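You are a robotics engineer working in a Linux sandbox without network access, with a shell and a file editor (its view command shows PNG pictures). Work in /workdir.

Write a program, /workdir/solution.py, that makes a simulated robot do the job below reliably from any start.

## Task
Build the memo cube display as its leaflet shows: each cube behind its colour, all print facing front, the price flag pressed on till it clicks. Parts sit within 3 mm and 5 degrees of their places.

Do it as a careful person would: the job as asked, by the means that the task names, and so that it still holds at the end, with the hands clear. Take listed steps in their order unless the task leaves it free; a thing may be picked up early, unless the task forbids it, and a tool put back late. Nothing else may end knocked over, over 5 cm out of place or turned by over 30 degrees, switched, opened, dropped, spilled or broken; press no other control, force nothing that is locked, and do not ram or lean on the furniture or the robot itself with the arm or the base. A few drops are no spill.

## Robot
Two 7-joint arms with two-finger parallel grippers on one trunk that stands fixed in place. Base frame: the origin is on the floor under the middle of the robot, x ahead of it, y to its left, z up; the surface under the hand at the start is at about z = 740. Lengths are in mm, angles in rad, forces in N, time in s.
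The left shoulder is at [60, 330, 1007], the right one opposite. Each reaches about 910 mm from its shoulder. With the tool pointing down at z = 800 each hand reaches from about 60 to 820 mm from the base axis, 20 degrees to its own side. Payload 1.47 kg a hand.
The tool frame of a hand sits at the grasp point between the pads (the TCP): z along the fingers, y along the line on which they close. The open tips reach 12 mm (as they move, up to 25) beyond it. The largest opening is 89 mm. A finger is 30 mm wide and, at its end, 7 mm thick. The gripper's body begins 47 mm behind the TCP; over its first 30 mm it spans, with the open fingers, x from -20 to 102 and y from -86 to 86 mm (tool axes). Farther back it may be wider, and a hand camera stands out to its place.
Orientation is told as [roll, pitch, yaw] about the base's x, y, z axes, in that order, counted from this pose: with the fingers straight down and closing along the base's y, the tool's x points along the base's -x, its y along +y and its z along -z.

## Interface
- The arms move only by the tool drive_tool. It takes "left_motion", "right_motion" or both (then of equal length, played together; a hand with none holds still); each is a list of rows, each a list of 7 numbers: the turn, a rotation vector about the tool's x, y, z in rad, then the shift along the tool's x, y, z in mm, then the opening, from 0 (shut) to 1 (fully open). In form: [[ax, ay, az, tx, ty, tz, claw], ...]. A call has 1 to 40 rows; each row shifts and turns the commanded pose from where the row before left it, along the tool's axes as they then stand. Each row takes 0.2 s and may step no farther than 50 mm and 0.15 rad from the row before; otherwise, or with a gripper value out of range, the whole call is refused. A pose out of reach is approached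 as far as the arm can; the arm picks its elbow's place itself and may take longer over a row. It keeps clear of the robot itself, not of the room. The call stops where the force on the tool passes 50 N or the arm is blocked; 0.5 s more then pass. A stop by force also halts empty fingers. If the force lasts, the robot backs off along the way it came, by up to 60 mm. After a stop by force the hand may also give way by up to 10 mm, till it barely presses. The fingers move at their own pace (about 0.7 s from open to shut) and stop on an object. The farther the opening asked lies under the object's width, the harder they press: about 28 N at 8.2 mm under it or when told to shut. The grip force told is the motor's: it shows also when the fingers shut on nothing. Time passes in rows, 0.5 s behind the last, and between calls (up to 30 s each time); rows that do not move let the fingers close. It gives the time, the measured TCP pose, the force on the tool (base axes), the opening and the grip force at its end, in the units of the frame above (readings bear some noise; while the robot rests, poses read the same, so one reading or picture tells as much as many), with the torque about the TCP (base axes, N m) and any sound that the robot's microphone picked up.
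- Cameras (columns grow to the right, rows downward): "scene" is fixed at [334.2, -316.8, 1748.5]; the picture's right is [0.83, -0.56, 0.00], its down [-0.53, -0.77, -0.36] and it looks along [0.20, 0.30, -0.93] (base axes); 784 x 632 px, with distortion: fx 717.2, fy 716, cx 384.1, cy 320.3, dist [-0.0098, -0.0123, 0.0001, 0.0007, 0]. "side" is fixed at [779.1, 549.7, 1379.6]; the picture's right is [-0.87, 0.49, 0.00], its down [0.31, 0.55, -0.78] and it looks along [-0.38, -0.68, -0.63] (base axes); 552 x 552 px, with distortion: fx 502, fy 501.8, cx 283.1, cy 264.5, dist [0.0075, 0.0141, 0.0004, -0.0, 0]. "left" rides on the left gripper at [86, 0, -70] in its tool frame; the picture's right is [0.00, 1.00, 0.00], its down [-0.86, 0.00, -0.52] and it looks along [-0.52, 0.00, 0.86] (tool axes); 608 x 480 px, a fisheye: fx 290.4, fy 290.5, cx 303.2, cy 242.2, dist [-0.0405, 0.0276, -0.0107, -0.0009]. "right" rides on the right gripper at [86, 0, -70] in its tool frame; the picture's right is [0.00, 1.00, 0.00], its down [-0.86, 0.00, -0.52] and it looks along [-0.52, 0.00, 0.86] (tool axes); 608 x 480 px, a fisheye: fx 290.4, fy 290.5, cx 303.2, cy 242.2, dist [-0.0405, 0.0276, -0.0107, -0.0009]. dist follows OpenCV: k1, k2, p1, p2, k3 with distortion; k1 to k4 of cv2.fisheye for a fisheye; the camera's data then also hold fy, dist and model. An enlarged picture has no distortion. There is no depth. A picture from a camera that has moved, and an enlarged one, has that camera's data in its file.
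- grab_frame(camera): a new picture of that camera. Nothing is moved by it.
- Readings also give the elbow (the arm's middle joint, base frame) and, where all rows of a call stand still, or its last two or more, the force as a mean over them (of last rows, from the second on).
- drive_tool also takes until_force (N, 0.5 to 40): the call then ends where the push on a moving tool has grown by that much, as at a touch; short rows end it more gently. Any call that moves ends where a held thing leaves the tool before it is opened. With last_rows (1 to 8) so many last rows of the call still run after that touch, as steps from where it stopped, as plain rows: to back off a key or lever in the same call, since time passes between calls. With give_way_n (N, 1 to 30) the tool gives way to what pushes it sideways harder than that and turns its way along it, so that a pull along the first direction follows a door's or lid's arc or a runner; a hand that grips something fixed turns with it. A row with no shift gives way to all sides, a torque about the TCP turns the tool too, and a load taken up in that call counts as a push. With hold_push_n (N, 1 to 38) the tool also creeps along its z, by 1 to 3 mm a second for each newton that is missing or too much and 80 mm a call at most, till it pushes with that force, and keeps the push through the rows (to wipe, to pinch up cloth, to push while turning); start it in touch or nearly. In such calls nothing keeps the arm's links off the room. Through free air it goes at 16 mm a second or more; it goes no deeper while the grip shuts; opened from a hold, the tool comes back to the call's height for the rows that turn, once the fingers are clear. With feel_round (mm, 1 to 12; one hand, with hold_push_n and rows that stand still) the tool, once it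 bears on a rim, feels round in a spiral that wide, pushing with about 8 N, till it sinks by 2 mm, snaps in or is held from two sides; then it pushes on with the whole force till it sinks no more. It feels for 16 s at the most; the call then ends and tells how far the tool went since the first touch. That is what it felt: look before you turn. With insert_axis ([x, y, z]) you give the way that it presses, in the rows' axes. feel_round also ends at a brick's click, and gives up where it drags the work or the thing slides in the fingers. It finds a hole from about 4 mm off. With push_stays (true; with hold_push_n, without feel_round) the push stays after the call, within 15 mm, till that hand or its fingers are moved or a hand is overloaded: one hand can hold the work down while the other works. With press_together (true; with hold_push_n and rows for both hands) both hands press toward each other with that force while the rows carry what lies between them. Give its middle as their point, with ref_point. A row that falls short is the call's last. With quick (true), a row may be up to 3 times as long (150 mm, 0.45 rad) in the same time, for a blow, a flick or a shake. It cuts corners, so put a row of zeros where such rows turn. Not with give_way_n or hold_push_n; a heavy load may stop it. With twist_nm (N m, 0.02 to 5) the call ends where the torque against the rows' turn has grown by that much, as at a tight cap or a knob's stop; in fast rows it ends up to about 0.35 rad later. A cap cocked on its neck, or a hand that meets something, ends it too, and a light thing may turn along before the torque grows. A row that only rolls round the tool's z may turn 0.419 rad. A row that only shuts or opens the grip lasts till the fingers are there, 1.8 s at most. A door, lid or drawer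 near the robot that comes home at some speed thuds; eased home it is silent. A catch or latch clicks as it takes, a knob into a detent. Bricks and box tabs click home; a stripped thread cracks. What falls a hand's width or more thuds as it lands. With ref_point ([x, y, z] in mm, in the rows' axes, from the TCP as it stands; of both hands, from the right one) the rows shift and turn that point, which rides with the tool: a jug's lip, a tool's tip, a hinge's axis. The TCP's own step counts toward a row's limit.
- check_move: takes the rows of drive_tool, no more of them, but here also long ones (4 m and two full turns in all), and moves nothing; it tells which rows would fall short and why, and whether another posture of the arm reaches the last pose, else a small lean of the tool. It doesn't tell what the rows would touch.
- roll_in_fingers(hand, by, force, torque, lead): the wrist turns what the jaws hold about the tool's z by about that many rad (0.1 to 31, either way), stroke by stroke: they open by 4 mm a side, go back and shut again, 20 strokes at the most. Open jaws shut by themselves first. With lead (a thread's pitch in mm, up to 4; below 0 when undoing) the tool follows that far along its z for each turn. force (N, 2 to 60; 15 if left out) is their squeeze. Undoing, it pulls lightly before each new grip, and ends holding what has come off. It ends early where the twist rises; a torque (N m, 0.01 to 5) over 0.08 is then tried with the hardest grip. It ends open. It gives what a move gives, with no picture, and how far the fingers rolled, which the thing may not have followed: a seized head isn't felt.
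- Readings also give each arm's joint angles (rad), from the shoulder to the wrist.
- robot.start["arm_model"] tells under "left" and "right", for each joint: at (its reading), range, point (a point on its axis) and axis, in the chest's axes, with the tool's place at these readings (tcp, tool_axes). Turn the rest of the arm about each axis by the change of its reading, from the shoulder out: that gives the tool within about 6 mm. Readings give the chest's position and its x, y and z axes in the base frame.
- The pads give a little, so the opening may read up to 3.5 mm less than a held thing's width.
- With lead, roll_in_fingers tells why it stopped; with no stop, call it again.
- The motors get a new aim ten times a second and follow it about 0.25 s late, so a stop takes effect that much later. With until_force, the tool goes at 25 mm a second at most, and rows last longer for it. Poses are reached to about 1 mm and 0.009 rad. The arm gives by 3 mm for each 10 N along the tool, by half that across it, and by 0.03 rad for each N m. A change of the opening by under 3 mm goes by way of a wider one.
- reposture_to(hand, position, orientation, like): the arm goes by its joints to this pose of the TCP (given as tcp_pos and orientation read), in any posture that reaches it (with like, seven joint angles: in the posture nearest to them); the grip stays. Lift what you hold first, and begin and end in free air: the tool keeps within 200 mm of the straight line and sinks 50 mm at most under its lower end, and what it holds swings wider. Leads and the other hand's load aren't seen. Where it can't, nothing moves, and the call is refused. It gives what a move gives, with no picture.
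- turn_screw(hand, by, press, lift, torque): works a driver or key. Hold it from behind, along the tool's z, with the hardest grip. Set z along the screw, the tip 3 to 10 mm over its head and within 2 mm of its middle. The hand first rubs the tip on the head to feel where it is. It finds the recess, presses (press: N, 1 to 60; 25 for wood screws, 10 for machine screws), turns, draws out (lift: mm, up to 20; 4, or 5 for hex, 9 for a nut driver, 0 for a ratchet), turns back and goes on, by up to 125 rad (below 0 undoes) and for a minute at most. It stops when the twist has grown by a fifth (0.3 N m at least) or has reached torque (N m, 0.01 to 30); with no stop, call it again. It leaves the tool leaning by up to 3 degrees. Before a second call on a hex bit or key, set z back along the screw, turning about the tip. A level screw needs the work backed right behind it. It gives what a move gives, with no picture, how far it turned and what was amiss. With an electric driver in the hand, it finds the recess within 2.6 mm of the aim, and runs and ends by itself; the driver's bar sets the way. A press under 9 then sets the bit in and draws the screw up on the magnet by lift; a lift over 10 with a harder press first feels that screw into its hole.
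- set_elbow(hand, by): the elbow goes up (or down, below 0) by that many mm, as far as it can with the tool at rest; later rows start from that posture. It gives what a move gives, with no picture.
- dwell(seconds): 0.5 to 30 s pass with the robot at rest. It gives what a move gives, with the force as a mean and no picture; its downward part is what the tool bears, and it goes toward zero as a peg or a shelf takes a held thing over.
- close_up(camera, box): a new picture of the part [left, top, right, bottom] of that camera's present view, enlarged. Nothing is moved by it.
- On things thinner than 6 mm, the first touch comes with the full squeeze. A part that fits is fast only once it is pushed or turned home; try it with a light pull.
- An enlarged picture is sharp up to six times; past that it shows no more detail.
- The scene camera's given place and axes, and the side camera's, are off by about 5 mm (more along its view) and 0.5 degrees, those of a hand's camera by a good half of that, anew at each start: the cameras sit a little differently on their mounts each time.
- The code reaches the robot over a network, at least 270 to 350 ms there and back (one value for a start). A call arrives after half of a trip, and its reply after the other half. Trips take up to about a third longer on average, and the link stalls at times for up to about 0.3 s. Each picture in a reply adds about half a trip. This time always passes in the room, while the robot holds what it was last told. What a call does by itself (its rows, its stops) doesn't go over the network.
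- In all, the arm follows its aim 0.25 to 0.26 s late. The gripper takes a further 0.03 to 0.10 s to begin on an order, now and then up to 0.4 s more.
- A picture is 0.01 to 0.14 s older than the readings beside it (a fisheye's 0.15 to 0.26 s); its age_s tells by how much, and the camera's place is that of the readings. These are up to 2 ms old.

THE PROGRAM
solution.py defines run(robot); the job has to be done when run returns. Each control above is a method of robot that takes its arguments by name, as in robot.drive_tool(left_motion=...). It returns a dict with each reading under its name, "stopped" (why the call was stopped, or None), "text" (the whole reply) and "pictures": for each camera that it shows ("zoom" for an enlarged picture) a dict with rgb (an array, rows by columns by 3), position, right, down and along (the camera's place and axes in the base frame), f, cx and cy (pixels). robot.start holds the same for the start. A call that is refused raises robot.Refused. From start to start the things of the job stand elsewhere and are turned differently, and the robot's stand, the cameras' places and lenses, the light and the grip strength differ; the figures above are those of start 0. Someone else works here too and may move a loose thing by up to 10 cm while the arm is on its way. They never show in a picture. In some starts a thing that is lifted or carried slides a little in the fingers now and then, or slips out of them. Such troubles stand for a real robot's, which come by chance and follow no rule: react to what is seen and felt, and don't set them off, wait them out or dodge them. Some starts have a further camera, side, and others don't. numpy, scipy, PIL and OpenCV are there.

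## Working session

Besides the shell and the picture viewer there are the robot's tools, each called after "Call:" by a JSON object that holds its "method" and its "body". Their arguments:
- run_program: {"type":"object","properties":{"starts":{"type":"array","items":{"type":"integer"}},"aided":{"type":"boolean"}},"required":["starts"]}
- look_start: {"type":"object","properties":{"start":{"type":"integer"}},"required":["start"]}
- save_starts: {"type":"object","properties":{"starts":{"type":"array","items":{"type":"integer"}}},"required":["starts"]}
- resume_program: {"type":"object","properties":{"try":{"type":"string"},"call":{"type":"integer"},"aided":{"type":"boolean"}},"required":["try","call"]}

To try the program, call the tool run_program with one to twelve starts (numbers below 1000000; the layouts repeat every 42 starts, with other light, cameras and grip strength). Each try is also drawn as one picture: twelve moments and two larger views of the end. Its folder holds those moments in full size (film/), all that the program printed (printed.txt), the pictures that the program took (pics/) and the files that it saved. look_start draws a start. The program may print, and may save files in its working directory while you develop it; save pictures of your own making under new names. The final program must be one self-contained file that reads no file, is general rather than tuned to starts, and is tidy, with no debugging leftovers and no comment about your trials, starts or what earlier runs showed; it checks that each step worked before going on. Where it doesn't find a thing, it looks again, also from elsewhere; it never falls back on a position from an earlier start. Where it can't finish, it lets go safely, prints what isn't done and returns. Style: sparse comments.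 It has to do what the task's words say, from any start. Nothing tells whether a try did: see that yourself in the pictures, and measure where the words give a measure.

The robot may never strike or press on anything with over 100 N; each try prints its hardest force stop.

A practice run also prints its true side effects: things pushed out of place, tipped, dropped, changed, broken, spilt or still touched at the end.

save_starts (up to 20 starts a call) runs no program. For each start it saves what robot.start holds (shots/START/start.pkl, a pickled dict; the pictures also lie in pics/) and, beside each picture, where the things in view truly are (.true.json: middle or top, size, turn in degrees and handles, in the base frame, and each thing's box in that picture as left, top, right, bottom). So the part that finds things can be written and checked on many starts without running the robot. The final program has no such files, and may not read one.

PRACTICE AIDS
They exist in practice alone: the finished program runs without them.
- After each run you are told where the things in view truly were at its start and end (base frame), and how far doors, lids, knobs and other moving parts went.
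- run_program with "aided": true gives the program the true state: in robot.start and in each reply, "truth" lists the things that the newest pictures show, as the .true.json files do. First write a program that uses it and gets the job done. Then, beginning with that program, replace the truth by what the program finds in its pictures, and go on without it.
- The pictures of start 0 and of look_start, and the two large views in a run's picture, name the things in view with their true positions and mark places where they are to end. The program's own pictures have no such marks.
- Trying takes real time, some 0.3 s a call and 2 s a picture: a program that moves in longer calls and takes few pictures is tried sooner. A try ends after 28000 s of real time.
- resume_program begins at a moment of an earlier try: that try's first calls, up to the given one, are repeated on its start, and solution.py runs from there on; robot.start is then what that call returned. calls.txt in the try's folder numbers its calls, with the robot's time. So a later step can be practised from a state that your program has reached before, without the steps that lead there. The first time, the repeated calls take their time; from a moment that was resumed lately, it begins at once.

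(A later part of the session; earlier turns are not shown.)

```bash
cd /workdir && cat src/50_ways.py src/60_bench.py
```

```text
# ---------------------------------------------------------------- ways to hold and to fit the parts

PARTS = (*CUBES.values(), HEADER, FLAG, FENCE, DIVIDER)
SEATS = {FENCE: shift(0, FENCE_Y, FLOOR), HEADER: shift(0, HEADER_Y, FLOOR),
         FLAG: shift(TAB_X, HEADER_Y, FLOOR + HEADER_TOP)}
STANDING = (10, 10, 1, 0.5, 0.5, 10)
LEANING = (10, 10, 1, 4, 0.5, 10)
SWEEP = list(grid((420, 660), (-400, -170, 60, 290), [TABLE]).reshape(-1, 3))
# Where the watching hand's camera may stand: the slope of its sight, its distance and the tool's lean.
POSTS = ((0.45, 620, 0.5), (0.45, 620, 0.15), (0.55, 480, 0.45), (0.55, 480, 0.0), (0.65, 400, 0.35), (0.65, 400, 0.0))

# A part goes in through gates, its leading end first. A gate gives how far the part keeps off the wall at that end,
# the heights of both ends over the seat (before it, after it, and under which it is passed), the force that ends
# a try, and two ways to try beside.
Gate = collections.namedtuple('Gate', 'inward before after passed force ways')
ALONG, ACROSS, LEAD, TRAIL = np.array([(1, 0, 0), (0, 1, 1), (0, 1, 0.1), (0, 0, 1)])
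GATES = {DIVIDER: [Gate(1.5, (29, 29), (21, 21), (24.5, 24.5), 3, (ACROSS, ALONG)),
                   Gate(0, (21, 21), (5, 5), (7.5, 7.5), 5, (ALONG, ACROSS)),
                   Gate(-0.3, (5, 5), (-4, -4), (2.2, 2.2), 4, (-ALONG, TRAIL))],
         FENCE: [Gate(0, (26, 36), (19, 29), (22, 34), 2, (LEAD, ALONG)),
                 Gate(0, (17, 27), (14, 18), (22, 22), 5, (TRAIL, ALONG))],
         HEADER: [Gate(2, (26, 32), (19, 25), (22, 29), 2.5, (ACROSS, ALONG)),
                  Gate(0, (19, 26), (12, 19), (17, 22), 2.5, (TRAIL, ALONG)),
                  Gate(0, (16, 16), (-6, -6), (2.2, 2.2), 8, (ACROSS, ALONG))],
         FLAG: [Gate(0, (13, 13), (2, 2), (6.5, 6.5), 3, (ACROSS, ALONG))],
         **{cube: [Gate(0, (32, 32), (26, 26), (28, 28), 4, (ALONG, TRAIL)),
                   Gate(0, (26, 26), (18, 18), (21, 21), 4, (ACROSS, TRAIL)),
                   Gate(0, (18, 18), (-7, -7), (2.2, 2.2), 8, (ALONG, ACROSS))] for cube in CUBES.values()}}
PECKS = [(0, 0), (0.8, 0), (-0.8, 0), (0, 0.8), (0, -0.8), (1.6, 0), (-1.6, 0), (0.8, 1), (-0.8, -1), (-0.8, 1), (0.8, -1)]


def is_cube(shape):
    return shape in CUBES.values()


def rest_of(shape):
    return shift(z=TABLE + 6 * (shape in HOLDERS))


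def stands(shape, T):
    return T[2, 2] > 0.99 and abs(T[2, 3] - rest_of(shape)[2, 3]) < 4


def holder(shape, T):
    return [(HOLDERS[shape], level(T))] if shape in HOLDERS and stands(shape, T) else []


def resting(shape, T, spot):
    """The pose in which a part lies on the table at the spot, with the side up that is uppermost in T."""
    top = max([*T[:3, :3].T, *-T[:3, :3].T], key=lambda axis: axis[2])
    T = turn(*unit(np.cross(top, UP)) * np.arccos(min(top[2], 1))) @ T
    return shift(*(spot - apply(T, shape.middle))[:2], TABLE - apply(T, shape.corners)[:, 2].min()) @ T


# A way to hold a part: the tool's pose in the part's frame, the width between the pads and the side that the hand comes from.
Grip = collections.namedtuple('Grip', 'cost hold width side')


def top_grips(shape):
    def grip(cost, x, z, yaw, lean=0.0):
        return Grip(cost, tool_at((x, 0, z), yaw, lean) @ shift(z=-fingertip(shape.thickness)), shape.thickness, UP)

    if is_cube(shape):
        return [grip(20 * abs(lean) + (z - 28) / 4, 0, z + 12 * abs(lean), yaw, lean)
                for yaw in (0, PI / 2, PI, -PI / 2) for lean in (0, -0.15, 0.15, -0.3, 0.3) for z in (28, 34, 39)]
    if shape is FENCE:
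        ends = [grip(5 - 2 * end + 10 * lean + abs(x - 99) / 4, end * x * np.cos(yaw), 13, yaw, -end * lean)
                for yaw in (0, PI) for end in (1, -1) for x in (99, 104, 109) for lean in (0.1, 0.2, 0.3, 0.4, 0.5)]
        return ends + [grip(0, x, 14, yaw) for x in BAYS[1:3] for yaw in (0, PI)]
    depth, aside = {DIVIDER: (14, 12), HEADER: (84, -30), FLAG: (20, 0)}[shape]
    return [grip(20 * abs(lean) + 10 * bool(x), x, depth + 16 * abs(lean), yaw, lean)
            for x in {0, aside} for yaw in (0, PI) for lean in (0, -0.15, 0.15, -0.3, 0.3, -0.45, 0.45)]


def side_grips(shape):
    """The grips for a part that lies on its side; a plate is taken by its edges."""
    def grip(cost, x, z, width, depth, yaw, roll=0.0):
        hold = tool_at((x, 0, z), yaw, PI / 2) @ turn(z=roll) @ shift(z=depth - fingertip(width))
        return Grip(cost, hold, width, -hold[:3, 2])

    faces, ends = (PI / 2, -PI / 2), (0, PI)
    if is_cube(shape):
        return [grip(-depth / 4, 0, 21, shape.thickness, depth, yaw) for yaw in faces + ends for depth in (0, -10)]
    if shape is FLAG:
        return [grip(0, 0, -1, 32, 6, yaw) for yaw in faces] + [grip(0, 0, -1, 18, 0, yaw) for yaw in ends]
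    if shape is HEADER:
        return [grip(0, TAB_X, HEADER_TOP + 17.5, 20, 1.5, yaw) for yaw in faces]
    if shape is FENCE:
        return [grip(abs(x) / 10, x, 12, 24, 1.5, yaw, roll) for x in (*BAYS, -110, 110) for yaw in faces for roll in faces]
    return ([grip(0, 0, 12, 70, 1.5, yaw) for yaw in faces]
            + [grip(5, -24, 16.5, 33, 1.5, yaw, roll) for yaw in faces for roll in faces])


def by_edges(shape, grip):
    return grip.side is not UP and shape in HOLDERS


def measure(shape, T, views, others, span=6.0):
    """The pose of a part that stands near T, and the share of its edges that were found."""
    T = pose((*T[:2, 3], 0), (0, 0, yaw_of(T))) @ rest_of(shape)
    T = search(shape, T, views, (span, span, 0, 0, 0, min(100 * span / shape.radius, 15)), others + holder(shape, T))
    if shape in HOLDERS:
        T = search(shape, T, views, (shape.radius / 4, 2, 0, 8, 0, 0), others + holder(shape, T))
    return fit(shape, T, views, LEANING if shape in HOLDERS else STANDING, others + holder(shape, T))


def measure_fallen(shape, T, views, others):
    """The pose of a part that lies any way near T, and the share of its edges that were found."""
    centre = shape.skin.mean(0)

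    def refine(T, reach):
        return fit(shape, T, views, (5, 5, 5, 10, 10, 10), others, T @ shift(*centre), reach)

    T = refine(T, 4.0)[0]
    if shape is FLAG:
        flips = [refine(T @ about((0, 0, 9), turn(quarters * PI / 2)), 3.0) for quarters in range(4)]
    else:
        flips = [refine(T @ about(centre, turn(*PI * axis)), 3.0) for axis in np.eye(4, 3)]
    dbg('flips', [round(support, 2) for _, support in flips])
    T, support = best_fit(flips)
    if is_cube(shape):
        T = label_side(shape, T, views, others)
    return T if shape in (DIVIDER, HEADER) else facing(shape, T, views, others), support


# ---------------------------------------------------------------- what is where

class Bench:
    """Finds the base and the parts, and keeps track of them."""

    def __init__(self, rig):
        self.rig, self.left, self.right = rig, rig.arms['left'], rig.arms['right']
        self.base, self.whole, self.placed, self.loose = None, BASE, [], []
        self.last_seen, self.drops = collections.defaultdict(list), collections.defaultdict(list)
        self.origins, self.mistaken, self.space, self.order = [], [], None, None

    def other(self, arm):
        return self.left if arm is self.right else self.right

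    def nearest(self, point):
        return self.left if point[1] > 30 else self.right

    def use(self, arm):
        self.other(arm).park()
        return arm

    def overview(self):
        self.use(self.right).park()
        return self.rig.look('scene')

    def display(self):
        return [(BASE, self.base)] + [(shape, self.base @ seat) for shape, seat in self.placed]

    def known(self, but=None):
        return [thing for thing in self.display() + self.loose if thing[1] is not but]

    def holders(self):
        return [block for shape, T in self.loose + self.origins for block in holder(shape, T)]

    def note(self, shape, T):
        self.loose.append((shape, T))
        self.last_seen[shape].append(apply(T, shape.middle))

    def forget(self, T):
        self.loose = [thing for thing in self.loose if thing[1] is not T]

    def add(self, shape, seat):
        self.placed.append((shape, seat))
        pieces = BASE.pieces + [apply(seat, piece) for part, seat in self.placed for piece in part.pieces]
        self.whole = Shape('display', pieces, self.whole.colours + shape.colours, 3.0, 0.8)

    def calibrate(self, arm):
        """Fits the arm's camera to the base as seen from several sides; gives the base in this arm's readings."""
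        camera, middle = self.rig.cameras[arm.side], apply(self.base, BASE.middle)
        bearing = np.arctan2(*(middle - arm.shoulder)[1::-1])
        views, drifts = [], []
        for yaw, slope, aside in ((0.7, 0.95, 0), (1.7, 1.4, -90), (1.7, 1.4, 90), (2.9, 1.15, 0), (4.1, 1.05, 0)):
            tool = arm.watching(middle, bearing + arm.sign * yaw, slope, 290) @ shift(y=aside)
            tool = at_least(shift(x=min(0, middle[0] + 70 - tool[0, 3])) @ tool, HIGH - 15)
            arm.travel(arm.within_reach(tool), HIGH - 15)
            views.append(self.rig.zoom(arm.side, apply(self.base, BASE.corners), 25))
            drifts.append(views[-1].stated[:3, 3] - apply(arm.pose, CAMERA_AT))
        tries = [[fit(BASE, search(BASE, self.base @ turn(z=yaw), [view], (25, 25, 0, 0, 0, 5)), [view],
                      (9, 9, 5, 1, 1, 5), reach=4) for view in views] for yaw in (0, PI)]
        poses = [T for T, _ in max(tries, key=lambda fits: sum(support for _, support in fits))]
        T = remount(BASE, poses, views)
        for reach in (3, 1.5):
            T, support = fit(BASE, T, views, (20, 20, 5, 1, 1, 10), reach=reach, cameras=[camera])
        for view in views: dump(view, 'cal' + arm.side, BASE, T)
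        dbg('cal', arm.side, T[:3, 3].round(1), np.degrees(rotvec(T)).round(2), round(support, 2), camera.mount[:3, 3].round(1))
        if support < 0.65:
            camera.mount = np.eye(4)
            raise Trouble('the base was not found')
        arm.camera_bias = arm.camera_bias - np.mean(drifts, axis=0)
        return shift(*-np.mean(drifts, axis=0)) @ T

    def prepare(self):
        """Finds the base and brings all cameras and both arms to agree on it."""
        self.spot_base()
        for arm in (self.right, self.left):
            T = self.calibrate(self.use(arm))
            if arm is self.right:
                self.base = level(raised(T, TABLE - T[2, 3]))
            arm.rebias(self.base[:3, 3] - T[:3, 3])
        scene = self.overview()
        close = [self.rig.zoom('scene', apply(self.base, BASE.corners), 40)]
        seen = search(BASE, self.base, close, (28, 28, 0, 0, 0, 2))
        scene.camera.mount = inv(close[0].stated) @ self.base @ inv(seen) @ close[0].pose
        for reach in (4, 1.5):
            fit(BASE, self.base, close, [0] * 6, reach=reach, cameras=[scene.camera])
        dump(scene, 'scene')
        self.survey(scene, PARTS)

    def spot_base(self):
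        """Looks for the base, with all that is in it, from above."""
        near = self.base[:3, 3] if self.placed else None
        for _, T in locate(self.overview(), self.whole, shift(z=TABLE), near=near, radius=150.0)[:3]:
            view = [self.rig.zoom('scene', apply(T, BASE.corners), 30)]
            tries = [search(self.whole, T @ turn(z=yaw), view, (20, 20, 0, 0, 0, 8)) for yaw in (0, PI)]
            T, support = best_fit(fit(self.whole, U, view, STANDING, reach=3) for U in tries)
            dbg('spot base', round(support, 2), err(self.rig, BASE, T))
            if support > 0.45:
                self.base = T
                return
        raise Trouble('the base was not found')

    def base_in(self, view, held, yaw_slack):
        """The base's pose in this view."""
        slack, best = (5, 5, 0.5, 0.3, 0.3, yaw_slack), (self.base, 0.0)
        for span in ((4, 4, 0, 0, 0, 2), (24, 24, 0, 0, 0, 10)):
            T = search(self.whole, self.base, [view], span, held)
            best = best_fit([best, fit(self.whole, T, [view], slack, held)])
            if best[1] > 0.72:
                break
        T, support = fit(BASE, best[0], [view], (0.3, 0.3, 0.1, 0.05, 0.05, 0.3), self.display()[1:] + held, reach=1.0)
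        dbg('base', view.camera.name, round(best[1], 2), round(support, 2), delta(self.base, T))
        dump(view, 'base', BASE, T)
        if best[1] < 0.6:
            raise Trouble('the base is not where it was')
        return T

    def missing(self, shape):
        return (3 if shape is DIVIDER else 1) - sum(other is shape for other, _ in self.placed + self.loose)

    def taken(self, shape, T):
        """Whether a known thing already fills that place."""
        points = apply(T, shape.skin)
        return any(np.mean(other.depths(apply(inv(U), points)).min(1) < 5) > 0.3 for other, U in self.known())

    def survey(self, view, shapes, near=None, radius=140.0):
        """Notes the parts that this view shows and that a closer picture bears out."""
        for shape in filter(self.missing, shapes):
            found = locate(view, shape, rest_of(shape), self.known(), near, radius)
            if near is None:
                wrong = [spot for other, spot in self.mistaken if other is shape]
                found = [(score, T) for score, T in found if all(norm(T[:2, 3] - spot) > 40 for spot in wrong)]
            for score, T in found[:self.missing(shape) + 3]:
                if score > 0.35 and self.missing(shape) and not self.taken(shape, T):
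                    close = self.rig.zoom(view.camera.name, apply(T, shape.corners), 20)
                    T, support = measure(shape, T, [close], self.known(), 10.0)
                    dbg('survey', view.camera.name, shape.name, round(score, 2), round(support, 2), err(self.rig, shape, T), quiet=True)
                    dump(close, 'survey', shape, T)
                    if support > 0.45 and score + support > 1.2 and not self.taken(shape, T):
                        self.note(shape, T)

    def sightings(self, shape, drops_first):
        """Looks ever more widely for a part; yields its pose, or None, after each close look."""
        def noted():
            while guesses := [T for other, T in self.loose if other is shape]:
                yield self.inspect(shape, guesses[0])

        fallen = (self.hunt(shape, spot) for spot in self.drops[shape][:-4:-1])
        yield from itertools.chain(fallen if drops_first else (), noted(), fallen)
        self.survey(self.overview(), PARTS)
        yield from noted()
        hints = self.last_seen[shape][:-3:-1] + self.last_seen[HEADER][-1:] * (shape is FENCE)
        spots = hints + sorted(SWEEP, key=lambda spot: norm(spot - np.mean(hints or SWEEP, axis=0)))
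        for spot in spots:
            arm = self.use(self.nearest(spot))
            arm.opening = 0.0
            with contextlib.suppress(Trouble):
                arm.travel(arm.within_reach(tool_at((spot[0] - 70, spot[1] + 90 * (shape is FENCE), HIGH + 40))))
            view = self.rig.look(arm.side)
            dump(view, 'sweep')
            self.survey(view, [shape], spot, 200.0)
            yield from noted()
        for spot in spots:
            yield self.hunt(shape, spot)

    def find(self, shape, drops_first=False):
        T = next((T for T in self.sightings(shape, drops_first) if T is not None), None)
        if T is None:
            raise Hopeless(f'the {shape.name} was not found')
        return T

    def inspect(self, shape, guess):
        """Looks from two sides at a part that should stand there; gives its pose, facing the right way."""
        arm = self.use(self.nearest(guess[:3, 3]))
        self.forget(guess)
        height = HIGH + 60 * (shape is HEADER)
        tool = min((at_least(level(guess) @ grip.hold, height) for grip in top_grips(shape) if not grip.cost), key=arm.strain)
        views, wides, arm.opening = [], [], 0.0
        for side in (-1, 1):
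            eye = apply(tool @ shift(y=150 * side), arm.camera[:3, 3])
            hidden = [other.hides(apply(inv(U) @ guess, shape.skin), apply(inv(U), eye)) for other, U in self.known()]
            arm.travel(arm.within_reach(tool @ shift(y=side * (150 if np.any(hidden, 0).mean() < 0.4 else 20))))
            wides.append(self.rig.look(arm.side))
            views.append(self.rig.zoom(arm.side, apply(guess, shape.corners)))
        T, _ = measure(shape, guess, views, self.known())
        others = self.known() + holder(shape, T)
        T, support = fit(shape, facing(shape, T, views, others), views, LEANING, others)
        dbg('inspect', shape.name, round(support, 2), err(self.rig, shape, T))
        for view in views: dump(view, 'inspect', shape, T)
        if support < 0.45:
            self.mistaken.append((shape, guess[:2, 3]))
            return None
        if is_cube(shape) and label_ink(views, shape, T, others).max() < INK:
            return self.hunt(shape, T[:3, 3])
        if shape is FENCE:
            self.order = patch_colours(T, views, others) or self.order
        self.review(T[:3, 3], wides, [(shape, T)])
        self.note(shape, T)
        self.survey(wides[-1], [shape], T[:3, 3], 100.0)
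        self.map_space(wides)
        return T

    def review(self, spot, views, others=()):
        """Measures the known parts near the spot afresh, and forgets those that have gone."""
        for shape, T in list(self.loose):
            if norm(T[:2, 3] - spot[:2]) < 130:
                self.forget(T)
                T, support = measure(shape, T, views, [*self.known(), *others])
                dbg('  neighbour', shape.name, round(support, 2), err(self.rig, shape, T))
                if support > 0.4:
                    self.loose.append((shape, T))

    def map_space(self, views):
        self.space = FreeSpace([*views, self.rig.look('scene')], self.known() + self.holders())

    def circle(self, spot, distance):
        """Takes a hand's camera round the spot; yields its name at each stop."""
        arm = self.use(self.nearest(spot))
        arm.opening, bearing = 0.0, np.arctan2(*(spot - arm.shoulder)[1::-1])
        for yaw in (0.6, 2.3, 4.0):
            tool = arm.watching(spot, bearing + arm.sign * yaw, 1.1, distance)
            tool = shift(*unit((spot - tool[:3, 3]) * (1, 1, 0)) * -25) @ tool
            beyond = apply(tool, [(0, 0, 0), CAMERA_AT])[:, 0].max() - 740
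            with contextlib.suppress(Trouble):
                arm.travel(arm.within_reach(at_least(shift(x=-max(beyond, 0)) @ tool, HIGH)))
            yield arm.side

    def hunt(self, shape, spot):
        """Looks round a spot for a part that may lie any way; gives its pose."""
        spot = np.array([*spot[:2], TABLE + 15])
        wides = [self.rig.look(camera) for camera in self.circle(spot, 360)]
        self.review(spot, wides)
        known = self.known()
        guesses = tumbled(wides, shape, spot, known)
        for view in wides: dump(view, 'hunt', shape, guesses[0][1], known=known, spot=spot)
        for score, guess in guesses[:2]:
            dbg('hunt', shape.name, round(score, 2), err(self.rig, shape, guess), np.degrees(np.arccos(guess[2, 2])).round())
            if score < 0.35:
                break
            views = [self.rig.zoom(camera, apply(guess, shape.corners), 15)
                     for camera in self.circle(apply(guess, shape.middle), 230 + shape.radius / 2)]
            T, support = measure_fallen(shape, guess, views, known)
            dbg('hunted', round(support, 2), err(self.rig, shape, T), np.degrees(np.arccos(T[2, 2])).round())
            for view in views: dump(view, 'hunted', shape, T, known=known, guess=guess)
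            if support > 0.5:
                self.note(shape, T)
                self.map_space(wides)
                return T
        return None

    def check(self, arm, shape, T, others):
        """Sees that the part is still at T; gives its pose afresh."""
        view, others = [self.rig.zoom(arm.side, apply(T, shape.corners))], others + holder(shape, T)
        frame = shift(*apply(T, shape.middle))
        U = search(shape, T, view, (3, 3, 0, 0, 0, 2), others, frame)
        U, support = fit(shape, U, view, (2, 2, 0.3, 0.4, 0.4, 2), others, frame)
        dbg('check', round(support, 2), delta(T, U))
        dump(view[0], 'check', shape, U)
        if support < 0.45:
            raise Trouble(f'the {shape.name} has moved')
        return U

    def post(self, arm):
        """Brings the other hand to where its camera sees the face of the plate that the arm holds."""
        shape, T, watcher = arm.load, arm.carried, self.other(arm)
        options, spine = [], [(0, 0, 0), (0, 0, -120), (0, 0, -247)]
        limb = apply(arm.pose, [(0, 0, 0), CAMERA_AT, (0, 0, -120), (0, 0, -247)])
        limb = np.vstack([limb, (limb[3] + arm.shoulder) / 2 + 150 * UP])
        wanted, watcher.opening = np.vstack([apply(T, shape.points[::5]), apply(self.base, BASE.points[::20])]), OPEN
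        for yaw, (slope, distance, lean) in itertools.product(np.arange(0, 2 * PI, PI / 12), POSTS):
            eye = T[:3, 3] - distance * apply(turn(z=yaw) @ turn(y=slope), (1, 0, 0))
            station = tool_at((0, 0, 0), yaw, lean)
            station = at_least(shift(*eye - apply(station, watcher.camera[:3, 3])) @ station, HIGH - 15)
            own = apply(station, spine)
            gap = norm(np.linspace(own, apply(watcher.pose, spine), 8)[..., None, :] - limb).min()
            if (gap > 190 and watcher.spare_reach(station) > 20 and norm(watcher.wrist(station)) > 290
                    and own[:, 0].min() > 190 and own[:, 0].max() < 660 and watcher.sign * (own[2] - limb[3])[1] > 60):
                cost = 6 * np.cos(yaw - yaw_of(T)) ** 2 + max(0, 280 - gap) / 50 + distance / 400
                unseen = 1 - self.rig.preview(watcher.side, station).sees(wanted).mean()
                options.append((cost + 8 * unseen + watcher.strain(station), station))
        for cost, station in sorted(options, key=lambda option: option[0])[:3]:
            dbg('post', round(cost, 1), station[:3, 3].round(), round(heading(station), 2), len(options))
            with contextlib.suppress(Trouble):
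                watcher.travel(station)
                return watcher
        dbg('NO POST')
        return None

    def views_of_base(self, arm, watcher, shape, T):
        """Measures the base afresh; gives pictures of it and of the part at T that agree on its place."""
        points = np.vstack([apply(self.base, BASE.corners), apply(T, shape.corners)])
        views = [self.rig.zoom(arm.side, points)]
        self.base = self.base_in(views[0], [(shape, T)], 3)
        if watcher:
            view = self.rig.zoom(watcher.side, points, 18)
            with contextlib.suppress(Trouble):
                view.stated = self.base @ inv(self.base_in(view, [(shape, T)], 1)) @ view.stated
                views.append(view)
        return views
```

```bash
cd /workdir && sed -n 1,300p src/70_job.py
```

```text
# ---------------------------------------------------------------- handling the parts

class Hands(Bench):
    """Picks parts up, turns them upright and sets them down."""

    def crowding(self, tool, width, things, unknown=True):
        """A penalty for how near the hand comes to the other things."""
        hand = hand_shape(round(width))
        points = apply(tool, np.vstack([hand.skin, hand.points[::2]]))
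        away, least = points[:, 2] - TABLE + 5, 9.0
        for shape, T in things:
            local = apply(inv(T), points)
            near = ((local > shape.low - 9) & (local < shape.high + 9)).all(1)
            if near.any():
                away[near] = np.minimum(away[near], shape.depths(local[near]).min(1) + 1)
                least = min(least, hand.depths(apply(inv(tool) @ T, shape.points)).min())
        low = points[points[:, 2] < 900]
        doubt = np.clip(7 - self.space.room(low), 0, 9) if unknown and len(low) else 0
        return (np.sum(np.clip(9 - away, 0, 9) ** 3 / 400 + 3 * (away < 0.5)) + np.sum(doubt ** 3 / 600)
                + 40 * np.clip(2 - least, 0, 4))

    def choose(self, shape, T, goal=None, giver=None):
        """The best way to take the part from T, or from the giver, (and to the goal): its cost, the arm and the grip."""
        arms, things, options = (self.left, self.right), self.known(T), []
        if not stands(shape, T):
            things = things + self.holders()
        if giver:
            arms, things = [self.other(giver)], [(hand_shape(round(giver.width)), giver.pose)]
        for arm, grip in itertools.product(arms, top_grips(shape) + side_grips(shape)):
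            direct = grip.side is UP and goal is not None
            tools = [T @ grip.hold] + ([goal @ grip.hold] if direct else [])
            slant = np.arccos(np.clip([(T[:3, :3] @ grip.side)[2], -tools[0][2, 2]], -1, 1))
            if slant.max() > 0.95 or direct and abs(grip.hold[1, 1]) < 0.9:
                continue
            if min(arm.spare_reach(raised(tool, 50)) for tool in tools) > 3:
                cost = grip.cost + sum(map(arm.strain, tools)) + (arm is not self.nearest(T[:3, 3])) + 20 * slant[0] ** 2
                cost += self.crowding(tools[0] @ shift(z=-6 * by_edges(shape, grip)), grip.width + 10, things)
                if direct:
                    cost += self.crowding(raised(tools[1], 20 * (shape is FENCE)), grip.width + 8, self.display()[1:], False)
                options.append((cost, arm, grip))
        options.sort(key=lambda option: option[0])
        dbg('options', [(round(c, 1), a.side[0], g.hold[:3, 3].round().tolist(), g.width) for c, a, g in options[:3]])
        return options[0] if options else (np.inf, None, None)

    def take(self, arm, shape, T, grip, others):
        """Comes to the part from the grip's side and shuts the fingers on it."""
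        arm.opening, edges = grip.width + 10, by_edges(shape, grip)
        arm.travel(arm.within_reach(shift(*T[:3, :3] @ grip.side * 85) @ T @ grip.hold))
        T = self.check(arm, shape, T, others)
        T = level(T) if stands(shape, T) and shape not in HOLDERS else T
        tool, out = T @ grip.hold, T[:3, :3] @ grip.side
        over = shift(*out * (((shape.corners - grip.hold[:3, 3]) @ grip.side).max() + 36)) @ tool
        arm.feel(over, 5.0)
        arm.settle(over, [(0, 0, 20)])
        # The tips go forward as the fingers shut; at a plate's edges they are to end on what it lies on.
        advance = fingertip(grip.width) - fingertip(arm.opening)
        way = out @ (tool - arm.pose)[:3, 3] - (advance + 2) * edges
        if arm.feel(shift(*out * way) @ arm.aim, 1.5 if edges else 3.0, 3.0 + 3 * edges):
            dbg('touched', delta(tool, arm.pose), arm.reading('ft_force'))
            arm.line(shift(*out * (advance - 0.5 * edges)) @ arm.aim)
        self.check(arm, shape, T, others)
        arm.grip(max(0.0, grip.width - 12))
        dbg('grip', arm.width, arm.reading('grasp_force'), arm.reading('ft_force'), delta(tool, arm.pose))
        if abs(arm.width - grip.width + 0.3) > 1.5 + grip.width / 20:
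            arm.grip(grip.width + 10)
            raise Trouble(f'the {shape.name} is not in the fingers')
        arm.load, arm.held, arm.span = shape, inv(grip.hold), grip.width
        arm.held[[0, 2], 3] = (inv(arm.pose) @ T)[[0, 2], 3]

    def pick(self, arm, shape, T, grip):
        if arm is None:
            raise Trouble(f'no hand can take the {shape.name}')
        self.forget(T)
        if stands(shape, T):
            self.origins.append((shape, T))
        self.take(self.use(arm), shape, T, grip, self.known())
        arm.line(shift(*T[:3, :3] @ grip.side * 25) @ arm.aim, 5.0)

    def hand_over(self, giver, goal):
        """Turns upright what one hand holds from the side and takes it from above with the other; gives that hand."""
        shape, hold = giver.load, inv(giver.held)
        start = tool_at((450, giver.sign * 120, 1060), PI)
        giver.travel(start, start[2, 3])
        stops = [start, shift(450, 0, 1040) @ turn(-giver.sign * PI / 2) @ tool_at((0, 0, 0), PI)]
        try:
            giver.through(stops[1:])
            upright = turn(z=-giver.sign * PI / 2 - np.arctan2(*hold[1::-1, 2])) @ hold
            joint = giver.reading('joint angles')[6]
            roll = giver.sign * (joint - wrap(joint - giver.sign * yaw_of(inv(stops[1]) @ upright)))
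            stops += [stops[1] @ turn(z=roll * share) for share in (0.5, 1)]
            giver.through(stops[2:])
            T = giver.carried
            _, taker, grip = self.choose(shape, T, goal, giver)
            if taker is None:
                raise Trouble(f'the {shape.name} cannot be handed over')
            views, taker.opening = [], 0.0
            for aside in (130, 0):
                taker.travel(shift(0, -giver.sign * aside, 85) @ T @ grip.hold)
                views.append(self.rig.zoom(taker.side, apply(T, shape.corners), 20))
            frame = T @ shift(*apply(hold, (0, 0, 20)))
            for span in ((8, 8, 8, 0, 0, 0), (0, 0, 0, 15, 8, 8), (4, 4, 4, 0, 0, 0)):
                T = search(shape, T, views, span, frame=frame)
            T, support = fit(shape, T, views, (3, 3, 3, 4, 4, 4), frame=frame)
            dbg('shown', round(support, 2), delta(giver.carried, T), err(self.rig, shape, T))
            for view in views: dump(view, 'shown', shape, T)
            self.take(taker, shape, T, grip, [])
            giver.load = None
            giver.grip(giver.span + 12)
            giver.line(giver.aim @ shift(z=-90), 15.0)
        finally:
            taker = self.other(giver)
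            if taker.load:
                taker.line(raised(taker.aim, 70))
                taker.travel(shift(y=taker.sign * 260) @ taker.aim)
            else:
                taker.park()
            giver.through([shift(y=giver.sign * 90) @ T for T in stops[::-1]])
        return self.use(taker)

    def release(self, arm):
        arm.load = None
        arm.grip(arm.span + 8)
        arm.line(raised(arm.aim, 70), 20.0)

    def clearance(self, points, but=None):
        """How far each point lies from the known things and the holders."""
        return np.min([shape.depths(apply(inv(T), points)).min(1) for shape, T in self.known(but) + self.holders()], 0)

    def free_spot(self, shape, T, hold):
        """A place on the table with room for the part and for the hand that holds it so."""
        spots = grid(range(330, 640, 15), range(-330, 330, 15), [TABLE]).reshape(-1, 3)
        room = np.minimum(FreeSpace([self.rig.look('scene')], []).room(spots), self.clearance(spots + 5 * UP))
        tools = [raised(resting(shape, T, spot) @ hold, 60) for spot in spots]
        reach = np.array([min(arm.spare_reach(tool) for arm in (self.left, self.right)) for tool in tools])
        merit = np.minimum(room, shape.radius + 45) + np.minimum(reach, 30) - norm(spots - self.base[:3, 3]) / 50
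        return spots[np.argmax(merit)]

    def way_out(self, shape, T):
        """The shift along the table that brings a part into the open, if there is one."""
        outline, options = apply(T, shape.points[::3]), []
        for yaw, length in itertools.product(np.arange(24) * PI / 12, (50, 80, 115)):
            way = apply(turn(z=yaw), (length, 0, 0))
            swept = np.vstack([outline + way * share + 2 * UP for share in np.linspace(0.1, 1, 10)])
            end = (outline + way) * (1, 1, 0) + (TABLE + 5) * UP
            room = np.minimum(self.clearance(end, T), self.space.room(end))
            options.append((300 * np.clip(-self.clearance(swept, T), 0, 5).mean() + np.clip(40 - room, 0, 40).mean()
                            + length / 30, way))
        cost, way = min(options, key=lambda option: option[0])
        dbg('way out', round(cost, 1), way.round())
        return way if cost < 30 else None

    def drag(self, shape, T, way):
        """Draws a part along, with the shut fingertips pressed on it."""
        self.forget(T)
        face = apply(T, shape.skin[shape.skin_normals @ T[2, :3] > 0.5])
        arm, things, options = self.use(self.nearest(face[0])), self.known() + self.holders(), []
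        for point, yaw in itertools.product(face[::1 + len(face) // 12], np.arange(8) * PI / 4):
            tool = tool_at(point + fingertip(0) * UP, yaw)
            cost = sum(self.crowding(shift(*way * share + 6 * UP) @ tool, 0, things) for share in (0, 0.3, 0.7))
            aside = norm(point - face.mean(0) - 8 * unit(way)) / shape.radius
            options.append((cost + arm.strain(tool) + 20 * aside, tool))
        cost, tool = min(options, key=lambda option: option[0])
        dbg('drag', round(cost, 1), tool[:3, 3].round())
        self.drops[shape].append(face.mean(0) + way / 2)
        arm.opening = 0.0
        arm.travel(arm.within_reach(raised(tool, 60)))
        arm.feel(raised(tool, 15), 5.0)
        arm.line(raised(tool, -5), 2.0, until_force=3)
        arm.follow(arm.path(arm.aim, shift(*way) @ arm.aim, 3.0), hold_push_n=5)
        dbg('dragged', arm.pose[:3, 3].round(), arm.reading('ft_force'), tail(self.rig))
        arm.line(raised(arm.aim, 60))

    def set_down(self, arm, T):
        """Lowers what the arm holds to T, till it touches, and lets go."""
        self.carry(arm, raised(T, 25))
        arm.line(raised(arm.aim, -32), 2.0, until_force=4)
        self.release(arm)

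    def put_away(self, arm):
        """Frees the hand: an upright part goes back to where it stood, any other onto the table."""
        shape, T = arm.load, arm.carried
        origin = dict(self.origins).get(shape)
        if T[2, 2] > 0.9 and origin is not None:
            T = origin
        else:
            T = resting(shape, T, self.free_spot(shape, T, inv(arm.held)))
        self.drops[shape].append(apply(T, shape.middle))
        self.set_down(self.use(arm), T)

    def carry(self, arm, goal):
        """Takes the held part to the goal, just over what stands on the way."""
        shape, start, floor = arm.load, arm.aim @ arm.held, TABLE + 75
        stops = np.array([(min(T[0, 3], x), T[1, 3], floor) for T in (start, goal) for x in (540, np.inf)])
        way = np.linspace(stops[:, None], stops, 8).reshape(-1, 3)
        for other, T in self.known():
            skin = apply(T, other.skin)
            if norm(skin[:, None, :2] - way[:, :2]).min() < shape.radius + 30:
                floor = max(floor, skin[:, 2].max() + 14)
        if self.space.room(way).min() < 30:
            floor = max(floor, TABLE + 140)
        dbg('carry', round(floor))
        tool = goal @ inv(arm.held)
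        hanging = tool[2, 3] - apply(goal, shape.corners)[:, 2].min()
        arm.travel(arm.within_reach(tool), 0 if apart(start, goal)[0] < 70 else floor + hanging)

    def relay(self, shape, T):
        """Stands a cube on a free spot, label up, from which it can be taken to its bay."""
        _, arm, grip = self.choose(shape, T)
        self.overview()
        spot = self.free_spot(shape, T, grip.hold if arm else DOWN)
        dbg('relay', spot)
        self.pick(arm, shape, T, grip)
        if grip.side is not UP:
            arm = self.hand_over(arm, None)
        T = resting(shape, arm.carried, spot)
        self.set_down(arm, T)
        self.note(shape, T)


# ---------------------------------------------------------------- the job

class Job(Hands):
    """Fits the parts into the base."""

    snaps = 0

    def sight(self, arm, watcher):
        """Measures the base and how the part lies in the hand now; gives the views of the base."""
        shape, T, others, slack = arm.load, arm.carried, self.display(), np.full(6, 0.01)
        of_base = self.views_of_base(arm, watcher, shape, T)
        frame, views = T @ shift(*apply(inv(arm.held), (0, 0, 15))), [] if shape is FLAG else of_base[1:]
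        if shape is FLAG:
            slack[::2] = 0.15, 4, 1
        elif views or is_cube(shape):
            slack[::2] = 4
        if shape is not HEADER:
            slack[1::2] = 1, 0.5, 1
            views = [self.rig.zoom(arm.side, apply(T, shape.corners), 8), *views]
            T = search(shape, T, views[:1], (0, 1.4, 0, 0, 0, 0.7), frame=frame)
        slid = T
        for span in ((12, 0, 12, 0, 14, 0), (3, 0, 3, 0, 3, 0)):
            slid = search(shape, slid, views[-1:], np.multiply(span, slack > 0.2), others, frame, shape is HEADER)
        T, support = best_fit(fit(shape, U, views, slack, others, frame) for U in (T, slid))
        dbg('in hand', round(support, 2), delta(arm.carried, T), err(self.rig, shape, T))
        for view in views: dump(view, 'held', shape, T)
        arm.held = inv(arm.pose) @ T
        return of_base

    def insert(self, arm, goal):
        """Takes the part through its gates, lifting it and trying beside where it meets a rim."""
        shape, held = arm.load, arm.held
        side, half = -1 if shape is DIVIDER else np.sign(held[0, 0]), shape.high[0]
        ends = np.array([(side * half, 0, 0), (-side * half, 0, 0)])

        def tool(inward, lead_y, trail_y, lead_z, trail_z):
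            slant = np.array([0, trail_z - lead_z, lead_y - trail_y]) * side / (2 * half)
            return goal @ pose((-side * inward, (lead_y + trail_y) / 2, (lead_z + trail_z) / 2), slant) @ inv(held)

        first = tool(GATES[shape][0].inward, 0, 0, *np.add(GATES[shape][0].before, 2))
        arm.settle(first, apply(held, ends[:1]))
        fix, offset, clear = arm.aim @ inv(first), np.zeros(3), 0.0
        for gate in GATES[shape]:
            for steps in PECKS:
                aside = offset + np.dot(steps, gate.ways)
                start, end = (fix @ tool(aside[0] + gate.inward, *aside[1:], *z) for z in (gate.before, gate.after))
                start = at_least(start, clear)
                arm.follow([at_least(arm.aim, start[2, 3]), start, start])
                count = int(np.subtract(gate.before, gate.after).max() / (2 if gate.before[0] > 15 > gate.after[1] else 1))
                stopped = arm.drive([between(start, end, (i + 1) / count) for i in range(count)], until_force=gate.force)
                heights = apply(inv(goal) @ arm.carried, ends)[:, 2]
                dbg('  peck', steps, (apply(inv(goal) @ arm.carried, ends) - ends).round(1).tolist(), bool(stopped), arm.reading('ft_force') @ goal[:3, :3], arm.reading('ft_torque') @ goal[:3, :3])
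                free = not stopped and arm.reading('ft_force')[2] < 2
                if free and heights.max() < -3:
                    raise Trouble(f'the {shape.name} met no seat')
                if free and gate.after[0] > 0 or (heights < gate.passed).all():
                    offset, clear = aside, 0.0
                    break
                clear = arm.pose[2, 3] + 2
            else:
                raise Trouble(f'the {shape.name} did not go in')

    def click(self, arm, goal, force):
        """Presses the flag on, holding it over its place against the arm's give, till it snaps."""
        place = arm.pose
        for _ in range(16):
            if self.rig.snaps > self.snaps or arm.reading('ft_force')[2] > force:
                break
            arm.line(shift(*(place - arm.pose)[:2, 3], -2.5) @ arm.aim)
            dbg('  click', (inv(goal) @ arm.carried)[:3, 3].round(1), (arm.aim - arm.pose)[:3, 3].round(1), arm.reading('ft_force') @ goal[:3, :3])
            if (inv(goal) @ arm.carried)[2, 3] < -5 and arm.reading('ft_force')[2] < 3:
                raise Trouble('the price flag missed the tab')
        arm.line(raised(place, arm.pose[2, 3] - place[2, 3]))

    def board_in(self, views, shape, others=()):
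        """The pose of the header board, which may lean in its slot."""
        board, others = self.base @ SEATS[HEADER], [thing for thing in self.display() if thing[0] is not HEADER] + list(others)
        tries = [search(shape, board, views, (2, 0, 0, 5, 0, 0), others)] + [board @ turn(lean) for lean in (-0.035, 0, 0.035)]
        T, support = best_fit(fit(shape, T, views, (1, 0.5, 0.5, 4, 0.3, 0.5), others) for T in tries)
```

```bash
cd /workdir && sed -n 301,510p src/70_job.py; cat dev/dbg.py dev/drop.py
```

```text
        dbg('board', round(support, 2), delta(board, T))
        for view in views: dump(view, 'board', HEADER, T)
        return T

    def straighten(self, arm, watcher):
        """Lets go of the flag with the board upright, and takes hold again while it leans."""
        lean = 0.0
        for attempt in range(4):
            tool = self.base @ shift(y=-lean) @ SEATS[FLAG] @ inv(arm.held)
            if attempt:
                arm.opening = 26.0
                arm.line(raised(tool, 60))
                arm.feel(raised(tool, 8), 4.0)
                arm.grip(0.0)
            arm.settle(raised(tool, arm.pose[2, 3] - tool[2, 3]), [(0, 0, 0)])
            self.release(arm)
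            board = self.board_in(self.views_of_base(arm, watcher, FLAG, self.base @ SEATS[FLAG]), SIGN)
            off = apply(inv(self.base) @ board, (0, 0, HEADER_TOP + 32))[1] - HEADER_Y
            dbg('lean', round(off, 1))
            if abs(off) < 1.8:
                break
            lean += 0.7 * np.sign(off)

    def press(self, arm, point, yaw):
        """Presses on a spot with the shut fingers."""
        tool = min((tool_at(point, yaw + d) @ shift(z=-fingertip(0)) for d in (0, PI)), key=arm.strain)
        arm.opening = 0.0
        arm.travel(raised(tool, 32), tool[2, 3] + 60)
        arm.line(raised(tool, -3), 2.0, until_force=8)
        dbg('press', round(arm.pose[2, 3] - tool[2, 3], 1), arm.reading('ft_force'))
        arm.line(raised(arm.aim, 60))

    def fit_fence(self, arm, watcher, views):
        T = facing(FENCE, arm.carried, views[1:] or views, self.display())
        self.order = patch_colours(T, views[1:] or views, self.display()) or self.order
        if watcher and apart(T, arm.carried)[1] > 1:
            arm.held = inv(arm.pose) @ T
            raise Trouble('the fence faces the wrong way')
        self.insert(arm, self.base @ SEATS[FENCE])
        self.sight(arm, watcher)
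        ends = apply(inv(self.base @ SEATS[FENCE]) @ arm.carried, [(-113, 0, 0), (113, 0, 0)])
        dbg('ends', ends.round(1).tolist())
        if ends[:, 2].max() > 22.5:
            raise Trouble('the fence rests on a wall')

    def fit_flag(self, arm, views):
        goal = self.board_in(views, HEADER, [(FLAG, arm.carried)]) @ shift(TAB_X, 0, HEADER_TOP)
        self.snaps = self.rig.snaps
        self.insert(arm, goal)
        for force in (30, 40):
            self.click(arm, goal, force)
            if self.rig.snaps > self.snaps:
                return
        if (inv(goal) @ arm.carried)[2, 3] > 2:
            raise Trouble('the price flag did not click')
        print('the price flag is down on its tab, but no click was heard')

    def carry_in(self, arm, seat):
        """Brings the held part over its seat, measures both and fits it in; gives the hand that watched."""
        shape, watcher = arm.load, None
        above = seat @ shift(z=GATES[shape][0].before[0] + (40 if shape is FENCE else 24))
        for _ in range(4):
            try:
                if watcher and apart(arm.carried, self.base @ above)[1] > 1:
                    watcher.park()
                    watcher = None
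                self.carry(arm, self.base @ above)
                watcher = watcher or (None if is_cube(shape) else self.post(arm))
                try:
                    views = self.sight(arm, watcher)
                except Trouble:
                    watcher = None
                    self.spot_base()
                    raise
                if shape is FENCE:
                    self.fit_fence(arm, watcher, views)
                elif shape is FLAG:
                    self.fit_flag(arm, views)
                else:
                    self.insert(arm, self.base @ seat)
                return watcher
            except Trouble as trouble:
                if not arm.load:
                    raise
                print(trouble)
                dbg('TROUBLE', trouble)
        raise Trouble(f'the {shape.name} is put back')

    def seated(self, shape, seat, T):
        distance, angle = apart(self.base @ seat @ shift(*shape.middle), T @ shift(*shape.middle))
        return distance < 3.2 and angle < 0.07

    def fetch(self, shape, seat, drops_first):
        """Finds a part and gets it upright into a hand; gives that hand, or None if the part is in its seat."""
        for attempt in range(6):
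            T = self.find(shape, drops_first)
            if shape is not FLAG and self.seated(shape, seat, T):
                self.forget(T)
                return None
            cost, arm, grip = self.choose(shape, T, self.base @ seat)
            limit = 200 if stands(shape, T) else 60
            cramped = cost > limit and not holder(shape, T) and self.choose(shape, T)[0] > limit
            way = self.way_out(shape, T) if cramped else None
            drops_first = way is not None
            if way is not None:
                self.drag(shape, T, way)
            elif is_cube(shape) and (cost > 30 + 60 * attempt or grip.side is not UP):
                self.relay(shape, T)
            else:
                self.pick(arm, shape, T, grip)
                return arm if grip.side is UP else self.hand_over(arm, self.base @ seat)
        raise Trouble(f'the {shape.name} could not be taken')

    def mount(self, arm, seat):
        """Fits the held part into its seat and sees that it sits there."""
        shape = arm.load
        watcher = self.carry_in(arm, seat)
        if shape is FLAG:
            self.straighten(arm, watcher)
            return
        self.release(arm)
        if shape is FENCE:
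            self.press(arm, apply(self.base @ seat, (BAYS[1], 0, 24)), yaw_of(self.base))
        views = self.views_of_base(arm, watcher, shape, self.base @ seat)
        tries = self.base @ seat, search(shape, self.base @ seat, views, (0, 0, 8, 4, 4, 0), self.display())
        T, support = best_fit(fit(shape, U, views, (1, 1, 3, 3, 3, 1), self.display()) for U in tries)
        dbg('placed', round(support, 2), delta(self.base @ seat, T), err(self.rig, shape, T))
        for view in views: dump(view, 'after', shape, T)
        if support < 0.5 or not self.seated(shape, seat, T):
            raise Astray(f'the {shape.name} does not sit right', apply(T, shape.middle))

    def read_fence(self):
        """Looks at the mounted fence from the front for the order of its colours."""
        T = self.base @ SEATS[FENCE]
        for aside, arm in itertools.product((0, 0.5, -0.5), (self.left, self.right)):
            tool = arm.watching(T[:3, 3], yaw_of(T) + PI / 2 + aside, 1.0, 280)
            with contextlib.suppress(Trouble):
                self.use(arm).travel(arm.within_reach(at_least(tool, HIGH - 15)))
                self.order = patch_colours(T, [self.rig.zoom(arm.side, apply(T, FENCE.corners))], self.display()[:-1])
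            if self.order:
                return
        raise Trouble('the colours on the fence were not read')

    def recover(self):
        """Frees and parks both hands."""
        self.loose = [thing for thing in self.loose if stands(*thing)]
        for arm in (self.left, self.right):
            with contextlib.suppress(Trouble):
                arm.line(at_least(arm.aim, HIGH - 40), 20.0)
        for arm in (self.left, self.right):
            with contextlib.suppress(Trouble):
                if arm.load:
                    self.put_away(arm)
        for arm in (self.left, self.right, self.left):
            with contextlib.suppress(Trouble):
                arm.park()

    def step(self, shape, seat):
        for attempt in range(7):
            try:
                dbg('====', shape.name, round(self.rig.readings['time_s']))
                if arm := self.fetch(shape, seat, drops_first=attempt % 2 == 1):
                    self.mount(arm, seat)
                self.add(shape, seat)
                return
            except Trouble as trouble:
                print(trouble)
                dbg('TROUBLE', trouble)
                if isinstance(trouble, Astray):
                    self.drops[shape].append(trouble.spot)
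                self.recover()
                if isinstance(trouble, Hopeless):
                    break
        raise Trouble(f'the {shape.name} is not in place')

    def begin(self):
        for _ in range(4):
            try:
                return self.prepare()
            except Trouble as trouble:
                print(trouble)
                self.recover()
        raise Trouble('the base is not to be found')

    def build(self):
        self.begin()
        for x in (-PITCH, 0, PITCH):
            self.step(DIVIDER, pose((x, np.mean(SLOT_Y), SLOT_FLOOR), (0, 0, -PI / 2)))
        self.step(FENCE, SEATS[FENCE])
        if self.order is None:
            self.read_fence()
        for colour, x in zip(self.order, BAYS):
            self.step(CUBES[colour], shift(x, (FENCE_Y + 1.5 + BACK_Y) / 2, FLOOR))
        self.step(HEADER, SEATS[HEADER])
        self.step(FLAG, SEATS[FLAG])
        self.overview()


def run(robot):
    job = Job(Rig(robot))
    try:
        job.build()
    except Trouble as trouble:
        print('not finished:', trouble)


# ---- development only
import pickle, time
_n = [0]
_log = []
def dbg(*a, quiet=False):
    line = ' '.join(str(x) for x in a).replace('np.float64', '').replace('np.float32', '')
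    if not _log: np.set_printoptions(precision=2, suppress=True, linewidth=200)
    _log.append(line)
    if LIVE:
        with open('log.txt', 'a') as f: f.write(f'[{_calls[0]}] ' + line + '\n')
    elif not quiet: print(line)
LIVE = False
_calls = [0]
_rig = []
def dump(view, name, shape=None, T=None, known=None, **more):
    if not LIVE: return
    _n[0] += 1
    pickle.dump({'rgb': view.rgb, 'camera': view.camera.name, 'stated': view.stated, 'focal': view.focal, 'centre': view.centre, 'model': view.model,
                 'dist': view.dist, 'mount': view.camera.mount, 'wood': view.camera.wood, 'shape': shape and shape.name, 'T': T, 'known': [(s.name, U) for s, U in known or ()], 'truth': _rig[0].readings.get('truth') if known else None, **more,
                 'blockers': [(s.name, round(2 * abs(s.pieces[0][:, 1]).min()), U, g) for s, U, g in view.blockers]}, open(f'v{_calls[0]:03d}_{_n[0]:03d}_{name}.pkl', 'wb'))
def delta(A, B):
    D = inv(A) @ B
    return f'{D[:3, 3].round(2)} {np.degrees(rotvec(D)).round(2)}'
_NAMES = {'base': 'display base', 'divider': 'divider', 'fence': 'front fence', 'header': 'header board', 'flag': 'price flag'}
def err(rig, shape, T):
    ts = [t for t in rig.readings.get('truth') or () if t['name'] == _NAMES.get(shape.name, 'memo cube')]
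    c = apply(T, shape.middle)
    if not ts: return f'at {c.round().tolist()} {np.degrees(yaw_of(T)):.0f}'
    t = min(ts, key=lambda t: norm(np.array(t['centre']) - c))
    a = np.degrees(wrap(yaw_of(T) - np.radians(t['yaw'] - (90 if shape is DIVIDER else 0))))
    return f"err {(c - t['centre']).round(1).tolist()} {a:.0f} tilt {t['tilt']}"
_call = Rig.call
_spent = {}
def _counted(self, name, **k):
    _calls[0] += 1; _rig[:] = [self]
    t = time.time()
    try:
        return _call(self, name, **k)
    finally:
        n, s = _spent.get(name, (0, 0)); _spent[name] = n + 1, s + time.time() - t
Rig.call = _counted
_run = run
def run(robot):
    global LIVE
    LIVE = True
    try:
        _run(robot)
    finally:
        print('calls', _calls[0], 'cpu', round(time.process_time()), {k: (n, round(t)) for k, (n, t) in _spent.items()})
def tail(rig):
    return ' | '.join(l[:200] for l in rig.readings['text'].split('\n') if not l.startswith(('left', 'right', 'chest', 'time_s', 'truth')))
def sound(rig):
    return ' | '.join(l[:200] for l in rig.readings['text'].split('\n') if l.startswith('heard'))


# ---- development only: lets parts go on their way, to practise picking them up again
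DROP = globals().get('DROP', ('divider', 'fence', 'cube', 'header', 'flag'))
_done = set()
_carry = Job.carry
def _dropping(self, arm, goal):
    kind = arm.load.name.split()[-1]
    rng = np.random.default_rng(int(abs(self.base[0, 3]) * 1000) + len(_done))
    if kind not in DROP or kind in _done or kind == 'divider' and len(self.placed) < int(self.base[1, 3]) % 3:
        return _carry(self, arm, goal)
    _done.add(kind)
    follow = arm.follow
    def short(poses, **k):
        del arm.follow
        n = int(rng.integers(2, len(poses) - 1)) if rng.random() < 0.35 else int(rng.integers(1, min(7, len(poses) - 1)))
        rows, last = [], arm.aim
        for i, T in enumerate(poses[:min(n + 2, 40)]):
            step, last = inv(last) @ T, T
            rows.append([float(v) for v in (*rotvec(step), *step[:3, 3], (arm.opening if i < n else arm.span + 25) / OPEN)])
        start, name, arm.load = arm.aim, arm.load.name, None
        arm.rig.call('drive_tool', **{f'{arm.side}_motion': rows})
        arm.aim, back = last, (start - arm.pose)[:3, 3]
        dbg('DROPPED', name, n, len(poses), arm.pose[:3, 3].round())
        raise Astray(f'the {name} was let go', arm.pose[:3, 3] + unit(back) * min(norm(back), 60))
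    arm.follow = short
    return _carry(self, arm, goal)
Job.carry = _dropping
def _step(self, shape, seat):
    for attempt in range(4):
        try:
            dbg('====', shape.name, round(self.rig.readings['time_s']))
            if arm := self.fetch(shape, seat, drops_first=attempt % 2 == 1):
                self.mount(arm, seat)
            dbg('DONE', shape.name)
            return self.add(shape, seat)
        except Trouble as trouble:
            dbg('TROUBLE', trouble)
            if isinstance(trouble, Astray):
                self.drops[shape].append(trouble.spot)
            self.recover()
            if isinstance(trouble, Hopeless):
                break
    print('SKIPPED', shape.name); dbg('SKIPPED', shape.name)
    self.order = self.order or list(COLOURS)
Job.step = _step
def _find(self, shape, drops_first=False):
    T = next((T for T in itertools.islice(self.sightings(shape, drops_first), 3) if T is not None), None)
    if T is None:
        raise Hopeless(f'the {shape.name} was not found')
    return T
Job.find = _find
def _build(self):
    self.begin()
    for x in (-PITCH, 0, PITCH):
        self.step(DIVIDER, pose((x, np.mean(SLOT_Y), SLOT_FLOOR), (0, 0, -PI / 2)))
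    self.step(FENCE, SEATS[FENCE])
    for colour, x in list(zip(self.order, BAYS))[1:2]:
        self.step(CUBES[colour], shift(x, (FENCE_Y + 1.5 + BACK_Y) / 2, FLOOR))
    self.step(HEADER, SEATS[HEADER])
    self.step(FLAG, SEATS[FLAG])
    self.overview()
Job.build = _build
```

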